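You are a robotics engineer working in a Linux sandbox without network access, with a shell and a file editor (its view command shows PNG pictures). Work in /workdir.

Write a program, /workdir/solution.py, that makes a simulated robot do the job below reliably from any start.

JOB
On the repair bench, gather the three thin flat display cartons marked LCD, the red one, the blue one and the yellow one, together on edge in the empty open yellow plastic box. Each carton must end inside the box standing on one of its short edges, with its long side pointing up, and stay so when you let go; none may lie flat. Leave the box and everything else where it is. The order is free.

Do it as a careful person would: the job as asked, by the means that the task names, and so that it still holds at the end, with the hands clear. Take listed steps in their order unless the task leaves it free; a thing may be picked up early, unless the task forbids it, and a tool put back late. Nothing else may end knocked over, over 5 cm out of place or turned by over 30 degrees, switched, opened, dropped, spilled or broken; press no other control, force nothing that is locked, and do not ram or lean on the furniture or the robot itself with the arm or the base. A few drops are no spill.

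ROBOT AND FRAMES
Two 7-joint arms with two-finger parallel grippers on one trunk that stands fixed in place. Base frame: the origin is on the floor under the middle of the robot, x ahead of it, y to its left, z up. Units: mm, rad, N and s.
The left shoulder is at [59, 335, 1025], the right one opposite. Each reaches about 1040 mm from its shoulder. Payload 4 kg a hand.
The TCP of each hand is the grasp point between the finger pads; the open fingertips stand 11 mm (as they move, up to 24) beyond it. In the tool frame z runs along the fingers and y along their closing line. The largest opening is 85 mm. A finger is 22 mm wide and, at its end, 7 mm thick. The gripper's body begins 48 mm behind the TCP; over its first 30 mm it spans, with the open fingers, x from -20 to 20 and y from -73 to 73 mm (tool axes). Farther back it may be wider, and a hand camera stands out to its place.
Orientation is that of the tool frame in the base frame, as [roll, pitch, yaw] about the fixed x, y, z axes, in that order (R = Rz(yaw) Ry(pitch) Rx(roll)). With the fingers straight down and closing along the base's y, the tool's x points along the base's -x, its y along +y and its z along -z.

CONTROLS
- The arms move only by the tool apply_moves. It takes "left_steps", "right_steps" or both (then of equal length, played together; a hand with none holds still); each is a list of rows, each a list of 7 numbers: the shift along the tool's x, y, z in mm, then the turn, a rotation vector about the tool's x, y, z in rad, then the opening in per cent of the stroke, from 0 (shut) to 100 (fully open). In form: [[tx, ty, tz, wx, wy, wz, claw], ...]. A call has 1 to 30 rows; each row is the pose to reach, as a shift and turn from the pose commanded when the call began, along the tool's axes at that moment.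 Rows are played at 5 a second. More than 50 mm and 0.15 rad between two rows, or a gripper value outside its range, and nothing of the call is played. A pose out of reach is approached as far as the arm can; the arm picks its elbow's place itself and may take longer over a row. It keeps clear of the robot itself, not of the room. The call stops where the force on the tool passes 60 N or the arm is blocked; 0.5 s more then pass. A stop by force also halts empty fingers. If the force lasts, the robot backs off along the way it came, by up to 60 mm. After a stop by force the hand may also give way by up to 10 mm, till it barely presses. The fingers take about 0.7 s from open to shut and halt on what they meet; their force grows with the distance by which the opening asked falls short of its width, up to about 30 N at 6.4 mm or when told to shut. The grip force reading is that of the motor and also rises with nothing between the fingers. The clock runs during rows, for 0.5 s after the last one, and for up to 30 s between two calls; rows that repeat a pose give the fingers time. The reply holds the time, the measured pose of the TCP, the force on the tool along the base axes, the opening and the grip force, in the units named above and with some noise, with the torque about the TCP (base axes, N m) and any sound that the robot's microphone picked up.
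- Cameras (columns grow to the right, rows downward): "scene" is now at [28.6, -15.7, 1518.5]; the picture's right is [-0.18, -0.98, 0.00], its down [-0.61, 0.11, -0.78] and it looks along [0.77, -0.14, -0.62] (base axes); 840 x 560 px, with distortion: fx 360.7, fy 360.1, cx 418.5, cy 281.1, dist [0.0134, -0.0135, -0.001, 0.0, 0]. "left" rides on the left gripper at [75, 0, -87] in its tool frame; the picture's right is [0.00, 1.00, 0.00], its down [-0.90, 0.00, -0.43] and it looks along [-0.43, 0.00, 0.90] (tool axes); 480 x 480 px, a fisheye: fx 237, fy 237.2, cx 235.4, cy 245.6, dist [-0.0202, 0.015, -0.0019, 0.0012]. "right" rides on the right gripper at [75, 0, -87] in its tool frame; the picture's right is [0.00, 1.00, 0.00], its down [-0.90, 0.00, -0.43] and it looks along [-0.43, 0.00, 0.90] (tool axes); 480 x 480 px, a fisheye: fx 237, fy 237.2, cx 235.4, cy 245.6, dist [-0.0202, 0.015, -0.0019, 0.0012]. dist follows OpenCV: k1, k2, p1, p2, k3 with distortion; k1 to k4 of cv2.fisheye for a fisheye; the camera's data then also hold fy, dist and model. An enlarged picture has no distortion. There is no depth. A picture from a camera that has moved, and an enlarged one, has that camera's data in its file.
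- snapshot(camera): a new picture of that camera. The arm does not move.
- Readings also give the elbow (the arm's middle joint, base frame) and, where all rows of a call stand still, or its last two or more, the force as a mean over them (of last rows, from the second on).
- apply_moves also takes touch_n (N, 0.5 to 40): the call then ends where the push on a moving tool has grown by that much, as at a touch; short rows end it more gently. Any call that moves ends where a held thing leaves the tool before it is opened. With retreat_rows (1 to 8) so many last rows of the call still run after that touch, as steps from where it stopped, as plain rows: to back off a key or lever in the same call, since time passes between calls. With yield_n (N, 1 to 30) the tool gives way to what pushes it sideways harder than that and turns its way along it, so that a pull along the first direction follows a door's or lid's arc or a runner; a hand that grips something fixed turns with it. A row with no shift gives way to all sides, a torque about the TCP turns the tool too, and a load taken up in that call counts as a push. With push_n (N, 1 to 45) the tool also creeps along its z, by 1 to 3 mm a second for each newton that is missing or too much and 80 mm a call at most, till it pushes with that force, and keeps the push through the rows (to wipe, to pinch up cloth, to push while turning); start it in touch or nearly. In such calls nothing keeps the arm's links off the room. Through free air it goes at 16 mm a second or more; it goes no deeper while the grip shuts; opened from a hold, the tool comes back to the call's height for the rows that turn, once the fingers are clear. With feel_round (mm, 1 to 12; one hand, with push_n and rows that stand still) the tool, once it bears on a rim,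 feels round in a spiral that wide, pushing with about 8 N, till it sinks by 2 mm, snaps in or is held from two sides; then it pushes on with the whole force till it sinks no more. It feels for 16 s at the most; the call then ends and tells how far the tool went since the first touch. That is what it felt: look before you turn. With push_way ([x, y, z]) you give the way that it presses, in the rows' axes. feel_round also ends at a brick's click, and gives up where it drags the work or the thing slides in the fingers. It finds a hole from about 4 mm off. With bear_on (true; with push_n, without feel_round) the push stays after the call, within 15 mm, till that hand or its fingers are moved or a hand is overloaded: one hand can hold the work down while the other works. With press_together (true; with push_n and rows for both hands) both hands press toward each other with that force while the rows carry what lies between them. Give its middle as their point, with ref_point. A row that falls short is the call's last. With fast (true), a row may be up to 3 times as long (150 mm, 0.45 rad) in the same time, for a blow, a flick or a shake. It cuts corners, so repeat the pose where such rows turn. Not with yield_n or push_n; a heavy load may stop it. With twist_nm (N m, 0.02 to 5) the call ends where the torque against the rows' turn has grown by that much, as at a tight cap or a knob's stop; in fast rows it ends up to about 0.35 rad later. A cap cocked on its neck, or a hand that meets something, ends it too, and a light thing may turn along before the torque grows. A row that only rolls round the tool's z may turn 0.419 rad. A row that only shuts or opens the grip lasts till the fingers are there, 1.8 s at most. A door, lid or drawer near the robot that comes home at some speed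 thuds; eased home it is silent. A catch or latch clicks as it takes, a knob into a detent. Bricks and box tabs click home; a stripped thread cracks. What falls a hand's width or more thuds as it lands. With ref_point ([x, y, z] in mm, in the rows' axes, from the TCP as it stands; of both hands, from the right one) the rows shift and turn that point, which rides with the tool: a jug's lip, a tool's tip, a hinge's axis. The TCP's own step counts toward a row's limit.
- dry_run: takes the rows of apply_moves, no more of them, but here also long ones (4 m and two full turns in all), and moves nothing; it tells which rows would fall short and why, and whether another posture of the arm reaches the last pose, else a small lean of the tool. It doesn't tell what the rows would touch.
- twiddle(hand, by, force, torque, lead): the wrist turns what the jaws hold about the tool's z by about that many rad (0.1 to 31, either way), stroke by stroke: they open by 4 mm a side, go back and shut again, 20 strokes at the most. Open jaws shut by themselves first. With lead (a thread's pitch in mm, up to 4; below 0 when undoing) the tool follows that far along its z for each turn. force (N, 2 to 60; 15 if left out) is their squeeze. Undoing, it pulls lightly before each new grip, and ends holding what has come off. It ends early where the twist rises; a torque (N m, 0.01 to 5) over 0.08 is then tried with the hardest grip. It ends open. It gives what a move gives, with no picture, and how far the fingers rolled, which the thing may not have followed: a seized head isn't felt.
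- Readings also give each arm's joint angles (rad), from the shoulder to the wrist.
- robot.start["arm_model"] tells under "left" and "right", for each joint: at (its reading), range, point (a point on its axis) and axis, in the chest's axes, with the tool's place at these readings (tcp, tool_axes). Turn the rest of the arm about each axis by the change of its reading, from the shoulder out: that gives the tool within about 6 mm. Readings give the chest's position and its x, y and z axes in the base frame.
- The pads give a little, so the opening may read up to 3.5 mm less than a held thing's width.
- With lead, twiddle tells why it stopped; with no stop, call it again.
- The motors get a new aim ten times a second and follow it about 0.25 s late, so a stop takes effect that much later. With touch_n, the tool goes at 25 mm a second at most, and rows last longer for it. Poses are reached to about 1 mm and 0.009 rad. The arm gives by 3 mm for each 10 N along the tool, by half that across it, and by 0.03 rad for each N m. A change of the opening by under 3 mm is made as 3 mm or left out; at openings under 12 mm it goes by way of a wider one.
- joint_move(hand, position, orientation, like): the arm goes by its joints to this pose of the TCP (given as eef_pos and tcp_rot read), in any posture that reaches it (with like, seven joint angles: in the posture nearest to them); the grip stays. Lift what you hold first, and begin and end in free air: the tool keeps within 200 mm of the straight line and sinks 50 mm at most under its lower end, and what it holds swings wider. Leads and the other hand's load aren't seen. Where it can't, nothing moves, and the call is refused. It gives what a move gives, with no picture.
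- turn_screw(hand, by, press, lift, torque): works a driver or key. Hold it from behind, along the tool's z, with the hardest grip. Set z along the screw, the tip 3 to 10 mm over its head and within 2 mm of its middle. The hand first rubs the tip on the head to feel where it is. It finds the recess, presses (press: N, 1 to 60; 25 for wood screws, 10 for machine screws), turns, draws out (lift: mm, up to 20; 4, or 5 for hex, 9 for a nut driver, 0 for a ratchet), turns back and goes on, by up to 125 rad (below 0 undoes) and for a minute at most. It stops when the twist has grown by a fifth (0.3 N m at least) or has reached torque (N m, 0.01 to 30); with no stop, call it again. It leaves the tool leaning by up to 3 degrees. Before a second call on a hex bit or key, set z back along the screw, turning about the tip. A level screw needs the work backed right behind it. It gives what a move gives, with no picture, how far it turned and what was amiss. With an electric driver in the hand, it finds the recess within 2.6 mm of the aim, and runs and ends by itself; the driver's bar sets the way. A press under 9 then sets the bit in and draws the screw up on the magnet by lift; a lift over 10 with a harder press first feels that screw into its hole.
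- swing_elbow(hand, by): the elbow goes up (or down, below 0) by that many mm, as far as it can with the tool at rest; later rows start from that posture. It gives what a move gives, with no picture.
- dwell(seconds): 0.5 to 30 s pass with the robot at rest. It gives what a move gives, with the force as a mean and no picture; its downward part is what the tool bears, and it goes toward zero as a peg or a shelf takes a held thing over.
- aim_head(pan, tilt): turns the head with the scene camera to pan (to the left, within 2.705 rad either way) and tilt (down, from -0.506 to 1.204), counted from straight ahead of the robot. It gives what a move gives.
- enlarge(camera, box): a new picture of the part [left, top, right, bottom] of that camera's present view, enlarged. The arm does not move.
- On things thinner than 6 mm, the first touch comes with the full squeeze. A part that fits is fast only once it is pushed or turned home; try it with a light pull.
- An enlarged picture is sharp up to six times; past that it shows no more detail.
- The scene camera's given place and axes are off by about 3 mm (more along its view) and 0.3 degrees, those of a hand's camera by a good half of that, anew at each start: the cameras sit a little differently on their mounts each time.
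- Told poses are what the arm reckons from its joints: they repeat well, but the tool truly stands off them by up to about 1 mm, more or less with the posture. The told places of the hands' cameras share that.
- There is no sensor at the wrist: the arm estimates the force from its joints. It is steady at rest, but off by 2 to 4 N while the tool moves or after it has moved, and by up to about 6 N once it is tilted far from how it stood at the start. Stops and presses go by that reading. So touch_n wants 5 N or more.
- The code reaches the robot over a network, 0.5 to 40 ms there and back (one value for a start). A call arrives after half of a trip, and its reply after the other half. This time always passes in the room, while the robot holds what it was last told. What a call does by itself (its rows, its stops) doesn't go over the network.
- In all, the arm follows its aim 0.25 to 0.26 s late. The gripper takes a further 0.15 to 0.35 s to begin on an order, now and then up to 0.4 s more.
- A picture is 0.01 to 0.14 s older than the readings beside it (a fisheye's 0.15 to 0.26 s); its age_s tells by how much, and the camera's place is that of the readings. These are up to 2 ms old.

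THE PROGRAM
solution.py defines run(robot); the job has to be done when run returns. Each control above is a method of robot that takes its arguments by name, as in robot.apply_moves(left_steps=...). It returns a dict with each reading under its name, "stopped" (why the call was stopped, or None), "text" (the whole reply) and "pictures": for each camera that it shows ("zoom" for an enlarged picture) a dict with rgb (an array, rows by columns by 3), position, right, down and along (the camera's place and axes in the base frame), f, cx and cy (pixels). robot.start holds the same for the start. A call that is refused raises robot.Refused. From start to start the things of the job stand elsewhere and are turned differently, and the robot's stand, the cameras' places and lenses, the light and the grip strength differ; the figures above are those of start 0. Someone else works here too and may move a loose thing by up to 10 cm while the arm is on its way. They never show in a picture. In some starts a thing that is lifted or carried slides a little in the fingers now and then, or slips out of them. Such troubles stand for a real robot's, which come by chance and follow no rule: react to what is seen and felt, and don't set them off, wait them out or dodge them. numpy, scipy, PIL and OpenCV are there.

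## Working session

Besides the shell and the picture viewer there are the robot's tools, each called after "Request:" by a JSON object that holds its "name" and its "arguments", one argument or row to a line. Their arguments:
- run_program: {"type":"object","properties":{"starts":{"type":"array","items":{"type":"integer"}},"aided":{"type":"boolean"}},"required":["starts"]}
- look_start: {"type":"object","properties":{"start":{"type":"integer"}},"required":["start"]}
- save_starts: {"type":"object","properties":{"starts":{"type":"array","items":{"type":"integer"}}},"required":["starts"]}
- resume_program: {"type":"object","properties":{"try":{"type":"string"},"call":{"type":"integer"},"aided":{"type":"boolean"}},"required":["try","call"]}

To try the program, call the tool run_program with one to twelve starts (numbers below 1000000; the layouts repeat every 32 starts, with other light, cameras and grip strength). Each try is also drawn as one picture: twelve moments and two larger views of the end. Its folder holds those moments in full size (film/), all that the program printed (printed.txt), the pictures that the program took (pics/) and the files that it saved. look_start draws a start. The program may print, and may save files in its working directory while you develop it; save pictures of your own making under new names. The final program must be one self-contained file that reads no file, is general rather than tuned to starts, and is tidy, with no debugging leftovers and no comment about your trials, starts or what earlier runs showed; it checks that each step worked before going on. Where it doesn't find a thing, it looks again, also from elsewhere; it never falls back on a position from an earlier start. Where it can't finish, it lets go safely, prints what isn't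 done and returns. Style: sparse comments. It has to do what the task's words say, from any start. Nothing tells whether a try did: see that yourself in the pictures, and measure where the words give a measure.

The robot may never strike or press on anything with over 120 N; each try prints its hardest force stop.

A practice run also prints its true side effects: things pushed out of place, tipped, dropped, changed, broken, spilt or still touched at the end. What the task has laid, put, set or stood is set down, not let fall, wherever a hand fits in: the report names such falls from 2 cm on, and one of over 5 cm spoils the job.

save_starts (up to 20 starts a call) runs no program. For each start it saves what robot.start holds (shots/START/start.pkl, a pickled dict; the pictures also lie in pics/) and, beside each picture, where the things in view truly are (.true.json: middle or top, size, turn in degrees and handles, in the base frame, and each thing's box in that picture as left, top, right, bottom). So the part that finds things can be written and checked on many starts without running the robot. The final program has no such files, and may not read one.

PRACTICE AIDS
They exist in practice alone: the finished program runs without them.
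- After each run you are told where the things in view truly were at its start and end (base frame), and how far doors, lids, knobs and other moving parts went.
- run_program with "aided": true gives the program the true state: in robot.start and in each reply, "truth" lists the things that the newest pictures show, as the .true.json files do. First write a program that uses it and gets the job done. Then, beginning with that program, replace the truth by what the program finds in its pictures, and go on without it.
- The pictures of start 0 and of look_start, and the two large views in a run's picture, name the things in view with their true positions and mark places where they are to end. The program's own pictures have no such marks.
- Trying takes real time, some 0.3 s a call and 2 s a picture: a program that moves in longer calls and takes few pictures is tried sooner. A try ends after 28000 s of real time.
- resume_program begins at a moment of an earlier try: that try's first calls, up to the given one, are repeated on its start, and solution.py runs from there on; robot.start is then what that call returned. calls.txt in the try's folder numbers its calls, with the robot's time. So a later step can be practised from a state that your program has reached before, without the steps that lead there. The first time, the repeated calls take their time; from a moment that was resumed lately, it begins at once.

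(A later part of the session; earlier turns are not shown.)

```bash
cd /workdir; ls; ls runs; wc -l dev/*.py; cat dev/p1_geom.py dev/p2_vis.py
```

```text
dev
lay.py
pics
runs
shots
solution.py
start0
003_start0
004_start0
005_start1
005_start10
005_start11
005_start12
005_start2
005_start3
005_start4
005_start5
005_start6
005_start7
005_start8
005_start9
006_start0
007_start0
008_start0
009_start1
009_start2
009_start3
009_start4
009_start5
009_start6
009_start7
009_start8
010_start10
010_start11
010_start12
010_start13
010_start14
010_start2
010_start3
010_start4
010_start5
010_start6
010_start7
010_start9
    39 dev/base.py
     9 dev/build.py
  1430 dev/devsol.py
     4 dev/ed.py
    35 dev/ik.py
    33 dev/kin.py
    20 dev/mont.py
   249 dev/p1_geom.py
   282 dev/p2_vis.py
   258 dev/p3_plan.py
   108 dev/p4_rig.py
   433 dev/p5_job.py
   100 dev/p9_dev.py
    27 dev/rp.py
    20 dev/t_draw.py
    15 dev/t_grip.py
    26 dev/t_ik.py
    13 dev/t_plan.py
    32 dev/t_vis.py
  3133 total
"""Stand the three LCD cartons on their short edges in the yellow box.

A carton is wider than the gripper opens, so it is drawn over the bench's front edge with the
fingertips, pinched at the overhanging corner, turned upright and set down in the box.
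"""
import functools
import itertools

import cv2
import numpy as np
from scipy.ndimage import binary_erosion, binary_fill_holes, map_coordinates
from scipy.spatial.transform import Rotation

UP = np.array([0.0, 0.0, 1.0])
BENCH_Z = 800.0
CARTON = np.array([43.0, 85.0, 12.0])  # half width, length, thickness
BOX = np.array([80.0, 100.0, 35.0])
BOX_WALL, BOX_FLOOR = 3.0, 4.0
FREE_STRIP = 285.0  # depth of the bench in front of the tools and the mat
COLOURS = ("red", "yellow", "blue")

SIDE = {"left": 1, "right": -1}
UPPER_ARM, FOREARM, HAND = 420.7, 314.4, 309.5
STROKE = 85.0
LENS = np.array([75.0, 0.0, -87.0])
LENS_AXES = np.array([[0.0, 1.0, 0.0], [-0.903, 0.0, -0.43], [-0.43, 0.0, 0.903]])
Q_LOW = np.array([-3.054, -2.199, -3.054, 0.035, -3.054, -2.042, -3.054])
Q_HIGH = np.array([3.054, 2.199, 3.054, 2.53, 3.054, 2.042, 3.054])


class Trouble(Exception):
    """A step did not work out; the caller looks again and starts over."""


# ---------------------------------------------------------------- geometry

def norm(v):
    return np.linalg.norm(v, axis=-1)


def rot(v):
    return Rotation.from_rotvec(v).as_matrix()


def rotvec(R):
    return Rotation.from_matrix(R).as_rotvec()


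def rot_z(a):
    c, s = np.cos(a), np.sin(a)
    return np.array([[c, -s, 0], [s, c, 0], [0, 0, 1.0]])


def rot_y(a):
    c, s = np.cos(a), np.sin(a)
    return np.array([[c, 0, s], [0, 1.0, 0], [-s, 0, c]])


def heading(a):
    return np.array([np.cos(a), np.sin(a), 0.0])


def tool_frame(ahead, up, tilt):
    """Fingers leaning from -up toward ahead by tilt, with the camera on the upper side."""
    z = np.sin(tilt) * ahead - np.cos(tilt) * up
    x = np.cos(tilt) * ahead + np.sin(tilt) * up
    return np.column_stack([x, np.cross(z, x), z])


class Pose:
    def __init__(self, p, R):
        self.p, self.R = np.array(p, float), np.array(R, float)

    def __matmul__(self, other):
        return Pose(self.p + self.R @ other.p, self.R @ other.R)

    def inv(self):
        return Pose(-self.R.T @ self.p, self.R.T)

    def apply(self, points):
        return points @ self.R.T + self.p

    def shifted(self, d):
        return Pose(self.p + d, self.R)

    def toward(self, other, t):
        return Pose(self.p + t * (other.p - self.p), self.R @ rot(t * rotvec(self.R.T @ other.R)))

    def steps_to(self, other, shift, turn):
        n = max(norm(other.p - self.p) / shift, norm(rotvec(self.R.T @ other.R)) / turn)
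        n = max(1, int(np.ceil(n)))
        return [self.toward(other, (i + 1) / n) for i in range(n)]


SIGNS = np.array(list(itertools.product((-1.0, 1.0), repeat=3)))


def edge_samples(n, inset=0.0):
    """Points along the twelve edges of the unit cube, and the axis each edge runs along."""
    points, axes = [], []
    for axis in range(3):
        for a, b in itertools.product((-1.0, 1.0), repeat=2):
            for t in np.linspace(-1 + inset, 1 - inset, n[axis]):
                points.append(np.insert([a, b], axis, t))
                axes.append(axis)
    return np.array(points), np.array(axes)


def distance(points, solids):
    """Signed distance of each point from the nearest of the (pose, half size) cuboids."""
    best = np.full(points.shape[:-1], 1e4)
    for pose, half in solids:
        d = np.abs((points - pose.p) @ pose.R) - half
        best = np.minimum(best, norm(np.maximum(d, 0)) + np.minimum(d.max(-1), 0))
    return best


def box_walls(box):
    walls = []
    for axis, sign in itertools.product((0, 1), (-1, 1)):
        half = BOX.copy()
        half[axis] = BOX_WALL / 2
        walls.append((box.shifted(sign * (BOX[axis] - BOX_WALL / 2) * box.R[:, axis]), half))
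    return walls


# ---------------------------------------------------------------- the robot's shape

def fingertip(opening):
    """How far the fingertips stand beyond the TCP."""
    return np.sqrt(57.5 ** 2 - (37 - (STROKE - opening) / 2) ** 2) - 33


@functools.lru_cache(maxsize=None)
def hand_spheres(opening):
    """Spheres (x, y, z, radius) that cover gripper, camera and wrist, in the tool frame."""
    tip, pad = fingertip(opening), opening / 2
    joint = np.array([pad + 26, tip - 51])
    knuckle = np.array([60 + 2 * opening / STROKE, -68 - 20 * (opening / STROKE) ** 2])
    finger = [(x, pad + 3.5, tip - z, 4) for x in (-7.5, 7.5) for z in (3.5, 13, 23, 33)]
    finger += [(0, pad + 7, tip - z, 7) for z in (12, 22, 32)] + [(0, pad + 16, tip - 48, 9)]
    finger += [(x, pad + 8, tip - 45, 8) for x in (-11, 11)]
    finger += [(x, *(joint + t * (knuckle - joint)), 8) for x in (-6, 6) for t in (0, 0.33, 0.66, 1)]
    finger += [(x, (pad + 21) / 2, -55, 11) for x in (-10, 10)]
    spheres = [(x, s * y, z, r) for x, y, z, r in finger for s in (-1, 1)]
    spheres += [(0, y, -80, 24) for y in (-20, 0, 20)] + [(0, 0, -118, 42)]
    spheres += [(0, 0, -z, 48) for z in (160, 200, 240, 275, 310)]
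    spheres += [(-40, y, z, 17) for y in (-8, 8) for z in (-92, -112)]
    spheres += [(80, 0, -100, 24), (52, 0, -115, 14)] + [(56, y, -152, 22) for y in (-30, 0, 30)]
    return np.array(spheres, float)


def hand_gap(tools, opening, solids):
    """The least distance between the hand at these poses and the solids."""
    spheres = hand_spheres(opening)
    return (distance(np.array([t.apply(spheres[:, :3]) for t in tools]), solids) - spheres[:, 3]).min()


def shoulder(hand):
    return np.array([60.0, 330.0 * SIDE[hand], 1025.0])


def posture(hand, tool, swivel):
    """Joint angles for a tool pose, with the elbow swung outward by swivel; None if too far."""
    side = SIDE[hand]
    d = tool.p - HAND * tool.R[:, 2] - shoulder(hand)
    span = norm(d)
    if not 200 < span < UPPER_ARM + FOREARM - 2:
        return None
    e = d / span
    above = UP - e * e[2]
    above /= norm(above)
    outward = side * np.array([above[1] * e[2] - above[2] * e[1], above[2] * e[0] - above[0] * e[2],
                               above[0] * e[1] - above[1] * e[0]])
    along = (UPPER_ARM ** 2 - FOREARM ** 2 + span ** 2) / (2 * span)
    elbow = along * e + np.sqrt(UPPER_ARM ** 2 - along ** 2) * (
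        np.cos(swivel) * above + np.sin(swivel) * outward)
    q1, q2 = np.arctan2(elbow[1], elbow[0]), np.arccos(elbow[2] / UPPER_ARM)
    M = rot_z(q1) @ rot_y(q2)
    f = M.T @ (d - elbow) / FOREARM
    q3, q4 = np.arctan2(f[1], f[0]), np.arccos(f[2])
    N = (M @ rot_z(q3) @ rot_y(q4)).T @ tool.R * [-1, -1, 1]
    q5, q6 = np.arctan2(N[1, 2], N[0, 2]), np.arccos(np.clip(N[2, 2], -1, 1))
    q7 = np.arctan2(N[2, 1], -N[2, 0])
    if abs(q5) > np.pi / 2:
        q5, q6, q7 = q5 - np.pi * np.sign(q5), -q6, q7 - np.pi * np.sign(q7)
    return np.array([-q1 * side, q2, q3 * side, q4, q5 * side, q6, q7 * side])


def flipped(q):
    """The other wrist posture that gives the same tool pose."""
    return np.r_[q[:4], q[4] - np.pi * np.sign(q[4]), -q[5], q[6] - np.pi * np.sign(q[6])]


def chain(hand, q):
    """The tool's pose at these joint angles, and each joint's axis and place."""
    side = SIDE[hand]
    R, p, axes, places = np.eye(3), shoulder(hand), [], []
    for i, (sense, link) in enumerate(zip((-side, 1, side, 1, side, 1, side), (0, 0, UPPER_ARM, 0, FOREARM, 0, HAND))):
        R = R @ (rot_y if i % 2 else rot_z)(sense * q[i])
        axes.append(sense * R[:, 1 if i % 2 else 2])
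        places.append(p)
        p = p + link * R[:, 2]
    return Pose(p, R * [-1, -1, 1]), np.array(axes), np.array(places)


def tool_at(hand, q):
    return chain(hand, q)[0]


def track(hand, q, tools):
    """The postures that the arm takes along these tool poses, moving its joints least."""
    postures = [q]
    for goal in tools:
        for _ in range(2):
            tool, axes, places = chain(hand, q)
            J = np.hstack([np.cross(axes, tool.p - places) / 1000, axes]).T
            miss = np.r_[(goal.p - tool.p) / 1000, rotvec(goal.R @ tool.R.T)]
            q = q + J.T @ np.linalg.solve(J @ J.T + 1e-5 * np.eye(6), miss)
        postures.append(q)
    return np.array(postures)


def joint_room(q):
    return np.minimum(q - Q_LOW, Q_HIGH - q).min()


def best_posture(hand, tools):
    """The joints' room to their limits over these poses, and the posture at the first."""
    best = (-9.0, -9.0, None)
    for swivel in (0.2, -0.2, 0.6, -0.6, 0.95):
        qs = [posture(hand, tool, swivel) for tool in tools]
        if any(q is None for q in qs):
            break
        room = joint_room(np.array(qs))
        merit = min(room, 0.5) - 0.1 * abs(swivel - 0.2)
        if merit > best[0]:
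            best = (merit, room, qs[0])
        if room > 0.5:
            break
    return best[1:]


def wrist_span(hand, tool):
    return norm(tool.p - HAND * tool.R[:, 2] - shoulder(hand))


def joint_path(hand, start, end):
    return [tool_at(hand, q) for q in np.linspace(start, end, 25)]


# ---------------------------------------------------------------- vision

COARSE = edge_samples((4, 7, 1), 0.15)
FINE = edge_samples((14, 24, 4), 0.1)
DEPTH_SLACK = 4.0


class View:
    """An undistorted picture with its camera, and the robot's parts that may block it."""

    def __init__(self, name, picture, forward, blockers):
        self.name, self.blockers = name, blockers
        self.axes = np.array([picture["right"], picture["down"], picture["along"]], float)
        self.eye = np.array(picture["position"], float) + forward * self.axes[2]
        self.f, self.centre = picture["f"], np.array([picture["cx"], picture["cy"]], float)
        self.rgb = cv2.GaussianBlur(picture["rgb"].astype(np.float32), (0, 0), 0.9)
        self.size = np.array(self.rgb.shape[1::-1])
        self.rgb *= self.white_balance()
        self.masks = {}

    def project(self, points):
        d = (points - self.eye) @ self.axes.T
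        return self.centre + self.f * d[..., :2] / np.maximum(d[..., 2:], 1.0)

    def inside(self, uv, border=2):
        return ((uv >= border) & (uv <= self.size - 1 - border)).all(-1)

    def sample(self, image, uv):
        return map_coordinates(image, [uv[..., 1], uv[..., 0]], order=1, mode="nearest")

    def white_balance(self):
        """Gains that turn the bench top grey."""
        x, y = np.meshgrid(np.arange(650, 1050, 8.0), np.arange(-650, 650, 8.0))
        uv = self.project(np.stack([x.ravel(), y.ravel(), np.full(x.size, BENCH_Z)], -1))
        u, v = uv[self.inside(uv)].astype(int).T
        px = self.rgb[v, u]
        px = px[(px[:, 2] > 0.5 * px[:, 0]) & (px[:, 2] < 1.08 * px[:, 0]) & (px[:, 1] > 0.72 * px[:, 0])
                & (px[:, 0] > 70)]
        gains = np.array([1.0, 1.09, 1.3])
        if len(px) > 40:
            px = px[px[:, 2] >= np.median(px[:, 2])]
            gains = np.median(px[:, :1] / px, axis=0)
        return gains.astype(np.float32)

    def mask(self, colour):
        """Per pixel, from 0 to 1, how much it has this colour."""
        if colour not in self.masks:
            r, g, b = np.moveaxis(self.rgb, -1, 0)
            top = self.rgb.max(-1) + 12
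            if colour == "red":
                m = (r - g - 1.2 * np.maximum(g - b, 0)) / top / 0.72
            elif colour == "yellow":
                m = (np.minimum(r, g) - b - 1.2 * np.maximum(r - g - 0.15 * top, 0)) / top / 0.6
            else:
                m = (b - g - 2.5 * np.maximum(g - r - 0.78 * (b - g), 0)) / top / 0.4
            m = np.clip(2 * m - 0.5, 0, 1).astype(np.float32)
            m[binary_erosion(binary_fill_holes(m > 0.4), iterations=2)] = 1  # print and labels
            self.masks[colour] = m
        return self.masks[colour]

    def hidden(self, points, solids, alike=()):
        """Which points lie behind the robot or a solid, or in front of a solid of their colour."""
        ray = points - self.eye
        reach = norm(ray)
        ray = ray / reach[:, None]
        to = self.blockers[:, :3] - self.eye
        t = ray @ to.T
        near = (to ** 2).sum(1) - t ** 2 < (self.blockers[:, 3] + 2) ** 2
        hit = (near & (t > 0) & (t < reach[:, None] + 4)).any(1)
        for i, (pose, half) in enumerate([*solids, *alike]):
            o, d = (self.eye - pose.p) @ pose.R, ray @ pose.R + 1e-9
            a, b = (-half - 1.5 - o) / d, (half + 1.5 - o) / d
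            enter, leave = np.minimum(a, b).max(1), np.maximum(a, b).min(1)
            hit |= (enter < leave) & (enter > 0) & ((enter < reach - 8) | (i >= len(solids)))
        return hit

    def outline(self, p, R, half, samples):
        """For N cuboids: edge points, their pixels, outward normals and outline weights."""
        unit, axis = samples
        points = p[:, None] + (unit * half) @ R.transpose(0, 2, 1)
        eye = ((self.eye - p)[:, None] @ R)
        facing = (eye * unit > half) & (np.arange(3) != axis[:, None])
        uv = self.project(points)
        tangent = self.project(points + R.transpose(0, 2, 1)[:, axis]) - uv
        length = norm(tangent) + 1e-9
        normal = tangent[..., ::-1] * [1, -1] / length[..., None]
        normal *= np.sign((normal * (uv - self.project(p)[:, None])).sum(-1))[..., None]
        weight = (facing.sum(-1) == 1) * length * half[axis] / np.bincount(axis)[axis]
        if half is BOX:  # its upright edges are rounded, and a label covers one end
            weight = weight * ((axis == 1) | (axis == 0) & (unit[:, 2] > 0))
        return points, uv, normal, weight


def match(view, colour, half, p, R):
    """How well the outlines of N cuboids part this colour from its surroundings, up to 1."""
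    _, uv, normal, weight = view.outline(p, R, half, COARSE)
    mask = view.mask(colour)

    def at(px):
        u, v = np.moveaxis(np.clip(px, 0, view.size - 1).astype(int), -1, 0)
        return mask[v, u]

    band = normal * (6 * view.f / norm(p - view.eye))[:, None, None]
    middle = view.project(p)[:, None]
    score = 0.7 * at(uv - band) + 0.3 * at((uv + middle) / 2) - at(uv + band)
    return (score * weight * view.inside(uv)).sum(1) / (weight.sum(1) + 1e-9)


def outline_edges(view, colour, half, pose, solids, alike, reach):
    """Visible outline points, their normals, and how many pixels out the colour really ends."""
    points, uv, normal, weight = (a[0] for a in view.outline(pose.p[None], pose.R[None], half, FINE))
    keep = (weight > 0) & view.inside(uv, 5) & ((points - view.eye) @ view.axes[2] > 20)
    keep[keep] = ~view.hidden(points[keep], solids, alike)
    points, uv, normal = points[keep], uv[keep], normal[keep]
    if len(points) == 0:
        return points, normal, np.zeros(0), np.zeros(0, bool), np.zeros(0)
    scale = view.f / ((points - view.eye) @ view.axes[2])
    span = int(min(reach * np.median(scale), 70)) + 3
    steps = np.arange(-span - 6, span + 7)
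    line = uv[:, None] + normal[:, None] * steps[:, None]
    profile = np.cumsum(view.sample(view.mask(colour), line), axis=1)
    drop = (2 * profile[:, 4:-4] - profile[:, :-8] - profile[:, 8:])[:, 2:-2] / 4
    where = steps[6:-6] + 0.5
    rows = np.arange(len(points))
    best = (drop * (1 - 0.35 * np.abs(where) / span) + 1e-3 * np.sign(where)).argmax(1)
    found = (drop[rows, best] > 0.3) & view.inside(line[rows, best + 6], 3)
    fine = where[best][:, None] + np.arange(-3, 3.1, 0.5)
    line = uv[:, None] + normal[:, None] * fine[..., None]
    rgb = np.stack([view.sample(view.rgb[..., i], line) for i in range(3)], -1)
    slope = norm(rgb[:, 2:] - rgb[:, :-2])
    slope = np.maximum(slope - 0.7 * slope.max(1, keepdims=True), 0) + 1e-6
    return points, normal, (slope * fine[:, 1:-1]).sum(1) / slope.sum(1), found, scale


class Sighting:
    """A fitted pose, the share of the visible outline that agrees, and how loose the fit is."""

    def __init__(self, pose, share, count, spread, forward):
        self.pose, self.share, self.count, self.spread, self.forward = pose, share, count, spread, forward

    def good(self, share=0.6, spread=4.0):
        return self.share >= share and self.count >= 18 and self.spread <= spread


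def fit(views, colour, half, pose, free, solids=(), alike=(), reaches=(22, 14, 8, 5, 3, 3)):
    """Fit a cuboid's outline. free holds its possible motions as rows (shift, turn about its middle)."""
    n, lever = len(free), 80.0
    prior = np.r_[np.full(n, 1 / 60.0), np.ones(4 * len(views))]
    state = np.zeros(len(prior))
    for reach in reaches:
        rows, misses, seen = [np.zeros((0, len(prior)))], [np.zeros(0)], 0
        for i, view in enumerate(views):
            points, normal, offset, found, scale = outline_edges(view, colour, half, pose, solids, alike, reach)
            seen += len(points)
            if not found.any():
                continue
            points, normal, offset, scale = points[found], normal[found], offset[found], scale[found]

            def outward(shift):
                return ((view.project(points + shift) - view.project(points)) * normal).sum(1) / scale

            J = np.zeros((len(points), len(prior)))
            for k, motion in enumerate(free):
                J[:, k] = outward(motion[:3] + np.cross(motion[3:], points - pose.p) / lever)
            # each camera may sit a little off its told place, and blur may widen an outline
            slack = 1.0 + 0.006 * norm(pose.p - view.eye) if len(views) > 1 else 0.3
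            J[:, n + 4 * i:n + 4 * i + 4] = np.column_stack(
                [DEPTH_SLACK * outward(-view.axes[2]), normal * slack, 0.5 / scale])
            rows.append(J)
            misses.append(offset / scale - J[:, n:] @ state[n:])
        J, miss = np.vstack(rows), np.concatenate(misses)
        step = np.zeros(len(prior))
        for width in (reach / 2, reach / 3, reach / 4, reach / 4):
            w = 0.4 / (1 + ((miss - J @ step) / max(width, 1.2)) ** 2) ** 2
            H = J.T @ (J * w[:, None]) + np.diag(prior ** 2)
            step = np.linalg.solve(H, J.T @ (w * miss) - prior ** 2 * state)
        state += step
        motion = step[:n] @ free
        pose = Pose(pose.p + motion[:3], rot(motion[3:] / lever) @ pose.R)
    count = int((np.abs(miss - J @ step) < 2.0).sum())
    spread = np.sqrt(np.linalg.eigvalsh(np.linalg.inv(H)[:n, :n]).max())
    return Sighting(pose, count / max(seen, 1), count, spread, DEPTH_SLACK * state[n])


def in_plane(normal):
    """The motions of a thing that keeps to a plane."""
    a = np.cross(normal, UP if abs(normal[2]) < 0.7 else [1.0, 0, 0])
    a /= norm(a)
    return np.array([[*a, 0, 0, 0], [*np.cross(normal, a), 0, 0, 0], [0, 0, 0, *normal]])


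ON_BENCH = in_plane(UP)
FLAT = np.eye(3)
ON_LONG_EDGE = rot_y(np.pi / 2)
UPRIGHT = rot([np.pi / 2, 0, 0])


def search(view, colour, half, rests, area, solids=(), floor=BENCH_Z, keep=4):
    """The likeliest poses of a cuboid that rests on a level floor within area (x0, x1, y0, y1)."""
    x, y = np.meshgrid(np.arange(area[0], area[1], 7.0), np.arange(area[2], area[3], 7.0))
    blob = cv2.blur(view.mask(colour), (15, 15))
    found = []
    for rest in rests:
        p = np.stack([x.ravel(), y.ravel(), np.full(x.size, floor + np.abs(rest[2]) @ half)], -1)
        uv = view.project(p)
        p = p[view.inside(uv) & (view.sample(blob, uv) > 0.2) & (distance(p, solids) > 8)]
        if len(p) == 0:
            continue
        for yaw in np.arange(0, np.pi, np.pi / 20):
            R = rot_z(yaw) @ rest
            score = match(view, colour, half, p, np.broadcast_to(R, (len(p), 3, 3)))
            found += [(score[i], Pose(p[i], R)) for i in np.argsort(-score)[:2]]
    poses = []
    for score, pose in sorted(found, key=lambda s: -s[0]):
        if score > 0.2 and len(poses) < keep and not any(apart(pose, o, half) < 25 for o in poses):
            poses.append(pose)
    return poses


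def best_fit(views, colour, half, guesses, free, solids, alike, share):
    """Of the fits from these guesses, the one that explains outline and area best; or None."""
    def merit(s):
        return s.share + np.mean([match(view, colour, half, s.pose.p[None], s.pose.R[None])[0] for view in views])

    found = [fit(views, colour, half, guess, free, solids, alike) for guess in guesses]
    return max((s for s in found if s.good(share, 8.0)), key=merit, default=None)


def apart(a, b, half):
    """The farthest that a corner of one cuboid is from the corners of the other."""
    return norm(a.apply(SIGNS * half)[:, None] - b.apply(SIGNS * half)).min(1).max()


def find_edge(view, guess, reach, solids=()):
    """The bench's front edge as a pose on it whose x points into the bench; None if unclear."""
    along, across = np.arange(-640, 641, 8.0), np.arange(-reach - 5, reach + 5.1, 1.0)
    line = guess.p + along[:, None] * guess.R[:, 1]
    uv = view.project(line[:, None] + across[:, None] * guess.R[:, 0])
    keep = view.inside(uv).all(1) & ~view.hidden(line, solids)
    if keep.sum() < 10:
        return None
    along = along[keep]
    pale = np.log(view.sample(view.rgb.min(-1), uv[keep]) + 15)
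    rise = np.clip(sum(pale[:, 5 + k:pale.shape[1] - 5 + k] * np.sign(k) for k in range(-5, 6)) / 5, 0, 1.2)
    across, rows, mid = across[5:-5], np.arange(len(along)), along.mean()

    def along_line(offset, slope):
        return np.clip(np.rint(offset + slope * (along - mid) + reach), 0, len(across) - 1).astype(int)

    slopes = np.linspace(-1, 1, 41) * min(0.12, reach / 600)
    _, offset, slope = max((rise[rows, along_line(o, s)].mean(), o, s) for o in across[::2] for s in slopes)
    window = np.clip(along_line(offset, slope)[:, None] + np.arange(-4, 5), 0, len(across) - 1)
    sharp = np.gradient(pale, axis=1)[:, 5:-5][rows[:, None], window]
    sharp = np.maximum(sharp - 0.6 * sharp.max(1, keepdims=True), 0) + 1e-9
    x = (sharp * across[window]).sum(1) / sharp.sum(1)
    ok = rise[rows[:, None], window].max(1) > 0.3
    for limit in (4, 2, 1.5):
        use = ok & (np.abs(x - offset - slope * (along - mid)) < limit)
        if use.sum() < max(8, 0.35 * len(along)):
            return None
        d = along[use] - mid
        A = np.column_stack([np.ones(len(d)), d])
        offset, slope = np.linalg.solve(A.T @ A + np.diag([0, 2e4]), A.T @ x[use])
    p = guess.p + offset * guess.R[:, 0] + mid * guess.R[:, 1]
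    R = rot_z(-np.arctan(slope)) @ guess.R
    return Pose(p - R[:, 1] * p[1] / R[1, 1], R)


def find_clutter(view, edge, solids):
    """Points of the bench's front strip that something unknown covers, such as a lead."""
    x, y = np.meshgrid(np.arange(12, FREE_STRIP + 20, 2.0), np.arange(-680, 680, 2.0))
    points = edge.apply(np.stack([x, y, np.full(x.shape, 3.0)], -1))
    uv = view.project(points)
    top, low = view.sample(view.rgb.max(-1), uv), view.sample(view.rgb.min(-1), uv)
    odd = ((top < 0.4 * np.median(top)) | (low < 0.55 * top)) & view.inside(uv)
    odd[odd] = ~view.hidden(points[odd], (), [(pose, half + 12) for pose, half in solids])
    _, labels, stats, _ = cv2.connectedComponentsWithStats(odd.astype(np.uint8))
    long = stats[:, [cv2.CC_STAT_WIDTH, cv2.CC_STAT_HEIGHT]].max(1) > 20
    points = points[odd & long[labels]]
    return np.unique(np.rint(points / [8, 8, 1]), axis=0) * [8, 8, 1]
```

```bash
cd /workdir; cat dev/p3_plan.py dev/p4_rig.py
```

```text
# ---------------------------------------------------------------- planning

RIM = edge_samples((10, 18, 2))[0] * CARTON
SLOT_HEIGHT = BENCH_Z + BOX_FLOOR + CARTON[1]
REST_ON_BENCH = 25.0  # how far inside the edge the middle of an overhanging carton stays
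TURN_PER_MM = 0.0055  # the fastest turn that a carton follows under the widest fingers
PINCH_OPENING, RELEASE_OPENING = 48.0, 33.0
INSETS = ((21, 35), (21, 30), (20, 24), (17, 18))  # of the pads' middle from a carton's corner
OVER_RIM = 85.0


def is_flat(pose):
    return abs(pose.R[2, 2]) > 0.95


def is_upright(pose):
    return abs(pose.R[2, 1]) > 0.97


def corner_grip(tilt, inset):
    """The tool in the frame of a carton (x ahead, y up) that it holds by the near top corner."""
    ahead, up = np.eye(3)[:2]
    R = tool_frame(ahead, up, tilt)
    return Pose((inset[0] - CARTON[0]) * ahead + (CARTON[1] - inset[1]) * up - 5 * R[:, 2], R)


def backed(tool, by):
    return tool.shifted(-by * tool.R[:, 2])


def plan_outlook(hand, spot, solids, away):
    """A tool pose from which the hand's camera looks at a spot as steeply as the arm allows."""
    toward = spot - shoulder(hand)
    ahead = heading(np.arctan2(toward[1], toward[0]))
    for extra, tilt in itertools.product((0, 40, 80, 150, 250), np.radians(np.arange(25, 86, 5))):
        R = tool_frame(ahead, UP, tilt)
        tool = Pose(spot - R @ ((away + extra) * LENS_AXES[2] + LENS), R)
        if wrist_span(hand, tool) < 690 and hand_gap([tool], STROKE, solids) > 40:
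            return tool
    raise Trouble("a place on the bench is out of reach")


def pad_inset(grip):
    return (CARTON - np.abs(backed(grip, -5).p))[:2]


def grip_depth(grip):
    """How far the hand has to go back for its fingers to be well clear of the carton."""
    return 14 + fingertip(PINCH_OPENING) + (grip.p - CARTON * [-1, 1, 0]) @ grip.R[:, 2]


class Grasp:
    def __init__(self, cost, carton, grip):
        self.cost, self.carton, self.grip = cost, carton, grip


def plan_grasp(hand, carton, edge, slot, solids):
    """The best pinch at a free corner that also reaches the slot, or None."""
    if is_flat(carton) and edge.inv().apply(carton.p)[0] < 12:
        return None
    neighbours = [(pose, half) for pose, half in solids if half is CARTON]
    best = None
    for flip, degrees in itertools.product(((1, 1, 1), (-1, 1, -1), (1, -1, -1), (-1, -1, 1)), (48, 56, 64, 72)):
        turned = Pose(carton.p, carton.R * flip)
        tilt = np.radians(degrees)
        grip = corner_grip(tilt, INSETS[1])
        span = wrist_span(hand, (slot @ grip).shifted(OVER_RIM * UP))
        if span > 712 or (turned @ grip).R[0, 2] < 0.25:
            continue
        for inset in INSETS:
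            grip = corner_grip(tilt, inset)
            tool = turned @ grip
            ready = backed(tool, grip_depth(grip))
            way = [backed(tool, -3), backed(tool, 30), ready] + [ready.shifted(z * UP) for z in (40, 80, 130)]
            gap = hand_gap(way, PINCH_OPENING, solids)
            if gap < 5:
                continue
            room, _ = best_posture(hand, [tool, ready, ready.shifted(170 * UP)])
            if room < 0.12 or abs(ready.p[1] - HAND * ready.R[1, 2]) > 740:
                break
            cost = (0.07 * (INSETS[0][1] - inset[1]) + 0.06 * max(10 - gap, 0) + 5 * max(0.28 - room, 0)
                    + 0.02 * abs(degrees - 56) + 0.02 * max(span - 680, 0)
                    + 0.12 * max(12 - hand_gap([slot @ grip], RELEASE_OPENING, neighbours), 0))
            if best is None or cost < best.cost:
                best = Grasp(cost, turned, grip)
            if gap > 10:
                break
    return best


def plan_posture(hand, start, stops):
    """The posture at start from which the arm follows the stops most easily, and its merit."""
    way = [start]
    for stop in stops:
        way += way[-1].steps_to(stop, 40, 0.12)
    best = (-1e9, None)
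    for swivel in (0.2, -0.2, 0.6, -0.6):
        q = posture(hand, start, swivel)
        for first in () if q is None else (q, flipped(q)):
            qs = track(hand, first, way)
            rates = np.abs(np.diff(qs, axis=0)).max(1)
            merit = min(joint_room(qs), 0.45) - 0.5 * rates.max() - 0.02 * rates.sum() - 0.08 * abs(swivel - 0.2)
            if merit > best[0]:
                best = (merit, first)
    return best


def plan_press(hand, path, spread, edge, solids):
    """Tool pose in the carton's frame and opening with which both fingertips can draw it along."""
    middle = path[len(path) // 2]
    toward = middle.p - shoulder(hand)
    poses = path[::3] + path[-1:]
    best = (1e9, None, None)
    for swing, inward, aside in itertools.product(np.radians(np.arange(-60, 61, 15)), (14, 0), (0, -10, 10)):
        ahead = heading(np.arctan2(toward[1], toward[0]) + swing)
        across = np.cross(UP, ahead)
        offset = middle.R.T @ (inward * edge.R[:, 0] + aside * across)
        limit = (CARTON[:2] - 11 - np.abs(offset[:2])) / (np.abs(middle.R.T @ across)[:2] + 1e-6)
        opening = float(min(STROKE, np.floor(2 * limit.min() - 7), max(2 * spread + 3, 46)))
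        if opening < max(2 * spread - 7, 24):
            continue
        for tilt in np.radians(np.arange(20, 61, 5)):
            R = tool_frame(ahead, UP, tilt)
            tip = middle.apply(offset) + CARTON[2] * UP
            press = middle.inv() @ Pose(tip - R @ [-11, 0, fingertip(opening)], R)
            tools = [pose @ press for pose in poses]
            above = [tools[0].shifted(60 * UP), tools[-1].shifted(60 * UP)]
            if max(wrist_span(hand, t) for t in tools + above) < 705:
                gap = hand_gap(tools + above, opening, solids)
                cost = (0.6 * abs(swing) + tilt + 0.03 * (abs(aside) - inward) + 0.15 * max(16 - gap, 0)
                        + 0.02 * max(2 * spread + 3 - opening, 0))
                if gap > 5 and cost < best[0] and best_posture(hand, tools[::2])[0] > 0.15:
                    best = (cost, press, opening)
                break
    return best[1:]


def drag_path(carton, stops, turn):
    corners = np.array([carton.p, *stops])
    run = np.r_[0, np.cumsum(norm(np.diff(corners, axis=0)))]
    s = np.linspace(0, run[-1], int(run[-1] / 7) + 2)
    points = np.column_stack([np.interp(s, run, corners[:, i]) for i in range(3)])
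    return [Pose(p, rot_z(turn * t / run[-1]) @ carton.R) for p, t in zip(points, s)], run[-1]


def plan_drag(hand, carton, edge, slot, bench, others, clutter):
    """Cost, carton poses on the way to the edge, tool pose on the carton and opening; or None."""
    depth, along = edge.inv().apply(carton.p)[:2]
    clutter = clutter[norm(clutter - carton.p) < 260]

    def at(x, y):
        return edge.apply(np.array([x, along + y, carton.p[2] - BENCH_Z]))

    def gaps(path):
        known = distance(np.array([pose.apply(RIM) for pose in path]), others).min(1)
        return known, np.array([distance(clutter, [(pose, CARTON)]).min(initial=99) for pose in path])

    start, start_clutter = (g[0] for g in gaps([carton]))
    options = []
    for aside, turn in itertools.product((0, -20, 20, -45, 45, -75, 75, -110, 110), np.arange(-4, 5) * 0.16):
        end = at(REST_ON_BENCH, aside)
        goal = Pose(end, rot_z(turn) @ carton.R)
        if gaps([goal])[0][0] < 5:
            continue
        grasp = plan_grasp(hand, goal.shifted(4 * edge.R[:, 0]), edge, slot, bench + others)
        if grasp is None:
            continue
        deep = max(depth, 45)
        detours = [[at(deep, aside)]] if aside else []
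        detours += [[at(deep + x, aside / 2 + y)] for x, y in ((35, 0), (0, -45), (0, 45), (60, 0))]
        for via in [[]] + detours:
            path, length = drag_path(carton, via + [end], turn)
            spread = 46 * abs(turn) / (TURN_PER_MM * length)
            if spread <= 46:
                cost = grasp.cost + 0.006 * length + 0.8 * abs(turn) + 0.3 * len(via) + 0.01 * spread
                options.append((cost, path, spread))
    options.sort(key=lambda option: option[0])
    best = None
    for cost, path, spread in options:
        if best is not None and cost > best[0]:
            break
        gap, gap_clutter = (g.min() for g in gaps(path[1:]))
        if gap < min(start - 1, 5):
            continue
        cost += 0.12 * max(min(start, 16) - gap, 0) + 0.1 * max(min(start_clutter, 15) - gap_clutter, 0)
        if best is None or cost < best[0]:
            press, opening = plan_press(hand, path, spread, edge, others)
            if press is not None:
                best = (cost, path, press, opening)
    return best


def wall_gap(carton, box):
    corners = box.inv().apply(carton.apply(SIGNS * CARTON))
    return (BOX[:2] - BOX_WALL - np.abs(corners[:, :2])).min()


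def plan_slots(box, stood, hands, grip=None):
    """Places for the cartons that these hands will bring, with the most room for the fingers."""
    low_grip = grip or corner_grip(np.radians(64), INSETS[1])
    grip = grip or corner_grip(np.radians(56), INSETS[1])
    spheres = hand_spheres(RELEASE_OPENING)
    spheres = spheres[spheres[:, 2] > -90]
    body = np.vstack([grip.apply(spheres[:, :3]), RIM[RIM[:, 1] > 84]])
    radius = np.r_[spheres[:, 3], np.full(len(body) - len(spheres), 6.0)]
    grid = np.array(list(itertools.product(np.linspace(-1, 1, 5), repeat=2)))

    def crowding(gap):
        return np.exp(-np.minimum(gap, 30) / 5.0)

    best = (-1e9, None)
    for azimuth in np.radians(np.arange(-28, 29, 3.5)):
        R = rot_z(azimuth) @ UPRIGHT
        room = BOX[:2] - BOX_WALL - np.abs(box.R.T @ R)[:2] @ CARTON
        local = np.vstack([grid * (room - margin) for margin in (10, 14, 19)])
        places = box.apply(np.column_stack([local, np.zeros(len(local))])) * [1, 1, 0] + SLOT_HEIGHT * UP
        points = places[:, None] + body @ R.T
        wrists = places + R @ backed(low_grip, HAND).p + OVER_RIM * UP
        leftward = -places @ R[:, 2]
        alone = crowding((room - np.abs(local)).min(1) - 1)
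        alone += crowding((distance(points, [(pose, CARTON) for pose in stood]) - radius).min(1))
        after = np.array([crowding((distance(points, [(Pose(p, R), CARTON)]) - radius).min(1)) for p in places])
        total = np.zeros(())
        for k, hand in enumerate(hands):
            # a carton should not have to pass over one that stands already
            crossed = sum(SIDE[hand] * (leftward + pose.p @ R[:, 2]) < 0 for pose in stood)
            pair = after + 0.4 * (SIDE[hand] * (leftward - leftward[:, None]) < 0)
            total = total[..., None] + alone + 0.4 * crossed + np.exp((norm(wrists - shoulder(hand)) - 720) / 8)
            for j in range(k):
                total = total + pair.reshape([len(pair) if i in (j, k) else 1 for i in range(k + 1)])
        pick = np.unravel_index(total.argmin(), total.shape)
        merit = -5 * np.log(total[pick]) - 5 * abs(azimuth + 0.1)
        if merit > best[0]:
            best = (merit, [Pose(places[i], R) for i in pick])
    return best[1]


def plan_route(stops, pivot, spheres, solids, gap, step):
    """Tool poses through the stops, raised wherever the spheres would come near a solid."""
    about = Pose(pivot, np.eye(3))
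    marks = [stop @ about for stop in stops]
    way = marks[:1]
    for mark in marks[1:]:
        way += way[-1].steps_to(mark, step, step / 330)
    way = [pose @ about.inv() for pose in way]
    points = np.array([tool.apply(spheres[:, :3]) for tool in way])
    lift = np.zeros(len(way))
    for pose, half in solids:
        beside = distance(points * [1, 1, 0] + pose.p[2] * UP, [(pose, half)]) - spheres[:, 3]
        need = pose.p[2] + np.abs(pose.R[2]) @ half + gap + spheres[:, 3] - points[..., 2]
        lift = np.maximum(lift, np.where(beside < 0.6 * gap, need, 0).max(1))
    heights = np.array([tool.p[2] for tool in way])
    apart_by = np.abs(np.arange(len(way))[:, None] - np.arange(len(way)))
    lift = (heights + lift - step * np.maximum(apart_by - 0.5, 0)).max(1) - heights
    lift[0], lift[-1] = (v if v > step / 2 + 1 else 0 for v in (lift[0], lift[-1]))
    return [tool.shifted(z * UP) for tool, z in zip(way, lift)]


# ---------------------------------------------------------------- the robot

class Rig:
    """The robot, with moves given as tool poses in the base frame."""

    def __init__(self, robot):
        self.robot, self.now = robot, robot.start
        self.claw = {hand: STROKE for hand in SIDE}
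        self.forward = {"scene": 0.0, "left": 0.0, "right": 0.0}
        self.head = None

    def call(self, name, **arguments):
        try:
            reply = getattr(self.robot, name)(**arguments)
        except self.robot.Refused as why:
            raise Trouble(f"{name} was refused: {why}")
        if "left_eef_pos" in reply:
            self.now = reply
        return reply

    def tool(self, hand):
        return Pose(self.now[f"{hand}_eef_pos"], Rotation.from_euler("xyz", self.now[f"{hand}_tcp_rot"]).as_matrix())

    def joints(self, hand):
        return np.array(self.now[f"{hand}_joint angles"])

    def opening(self, hand):
        return self.now[f"{hand}_opening"]

    def holds(self, hand):
        return self.claw[hand] == 0 and 18 < self.opening(hand) < 27

    def follow(self, hand, poses, shift=32.0, turn=0.1, hold=0, **options):
        """Go through the poses; returns the reason if the move was stopped."""
        way = [self.tool(hand)]
        for pose in poses:
            way += way[-1].steps_to(pose, shift, turn)
        way = way[1:] + way[-1:] * hold
        for part in np.array_split(np.array(way), -(-len(way) // 30)):
            back = self.tool(hand).inv()
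            rows = [[*step.p, *rotvec(step.R), 100 * self.claw[hand] / STROKE] for step in (back @ p for p in part)]
            if "push_n" in options:
                options["push_way"] = (back.R @ -UP).tolist()
            stopped = self.call("apply_moves", **{f"{hand}_steps": np.array(rows).tolist()}, **options)["stopped"]
            if stopped:
                return stopped
        return None

    def move(self, hand, poses, **options):
        """Follow the poses through free air and make sure that the tool has arrived."""
        stopped = self.follow(hand, poses, **options)
        if not stopped and norm(self.tool(hand).p - poses[-1].p) > 4:
            stopped = self.follow(hand, poses[-1:], **options)
        if stopped or norm(self.tool(hand).p - poses[-1].p) > 8:
            raise Trouble(f"the {hand} hand did not get through ({stopped or 'out of reach'})")

    def grip(self, hand, opening, wait=4):
        self.claw[hand] = opening
        self.call("apply_moves", **{f"{hand}_steps": [[0, 0, 0, 0, 0, 0, 100 * opening / STROKE]] * wait})

    def swing(self, hand, goal, joints):
        """A move by the joints, in pieces short enough to keep near a straight line."""
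        start = self.joints(hand)
        way = np.array([tool.p for tool in joint_path(hand, start, joints)])
        line = np.linspace(way[0], way[-1], len(way))
        if norm(way - line).max() > 140 or way[:, 2].min() < line[:, 2].min() - 30:
            middle = (start + joints) / 2
            self.swing(hand, tool_at(hand, middle), middle)
        reply = self.call("joint_move", hand=hand, position=goal.p.tolist(), like=joints.tolist(),
                          orientation=Rotation.from_matrix(goal.R).as_euler("xyz").tolist())
        if reply["stopped"] or norm(self.tool(hand).p - goal.p) > 15:
            raise Trouble(f"the {hand} arm did not get through ({reply['stopped']})")

    def aim_head(self):
        self.call("aim_head", pan=0.0, tilt=0.72)
        self.head = self.call("snapshot", camera="scene")["pictures"]["scene"]

    def blockers(self, camera):
        spheres = []
        for hand in SIDE:
            tool = self.tool(hand)
            own = hand_spheres(round(self.opening(hand)))
            own = own[(own[:, 0] < 40) & (own[:, 2] > -100)] if hand == camera else own
            spheres.append(np.column_stack([tool.apply(own[:, :3]), own[:, 3]]))
            elbow = self.now[f"{hand}_elbow"]
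            for end in () if hand == camera else (shoulder(hand), backed(tool, HAND).p):
                spheres.append(np.column_stack([np.linspace(elbow, end, 10), np.full(10, 58)]))
        return np.vstack(spheres)

    def look(self, camera, points):
        """An enlarged view of the part of a camera's picture that holds these points."""
        if camera == "scene":
            head = self.head
            d = (points - head["position"]) @ np.array([head["right"], head["down"], head["along"]]).T
            uv, size = head["f"] * d[:, :2] / d[:, 2:] + [head["cx"], head["cy"]], head["rgb"].shape[1::-1]
            low, high = uv.min(0) - 8, uv.max(0) + 8
        else:
            d = (self.tool(camera).inv().apply(points) - LENS) @ LENS_AXES.T
            off = norm(d[:, :2]) + 1e-9
            uv, size = 240 + 237 * d[:, :2] * (np.arctan2(off, d[:, 2]) / off)[:, None], (480, 480)
            half = np.clip(np.ptp(uv, axis=0).max() / 2 + 10, 45, 170)
            middle = np.clip((uv.min(0) + uv.max(0)) / 2, half, 480 - half)
            low, high = middle - half, middle + half
        box = np.r_[np.clip(low, 0, np.subtract(size, 40)), np.clip(high, 40, size)]
        picture = self.call("enlarge", camera=camera, box=[int(v) for v in box])["pictures"]["zoom"]
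        return View(camera, picture, self.forward[camera], self.blockers(camera))
```

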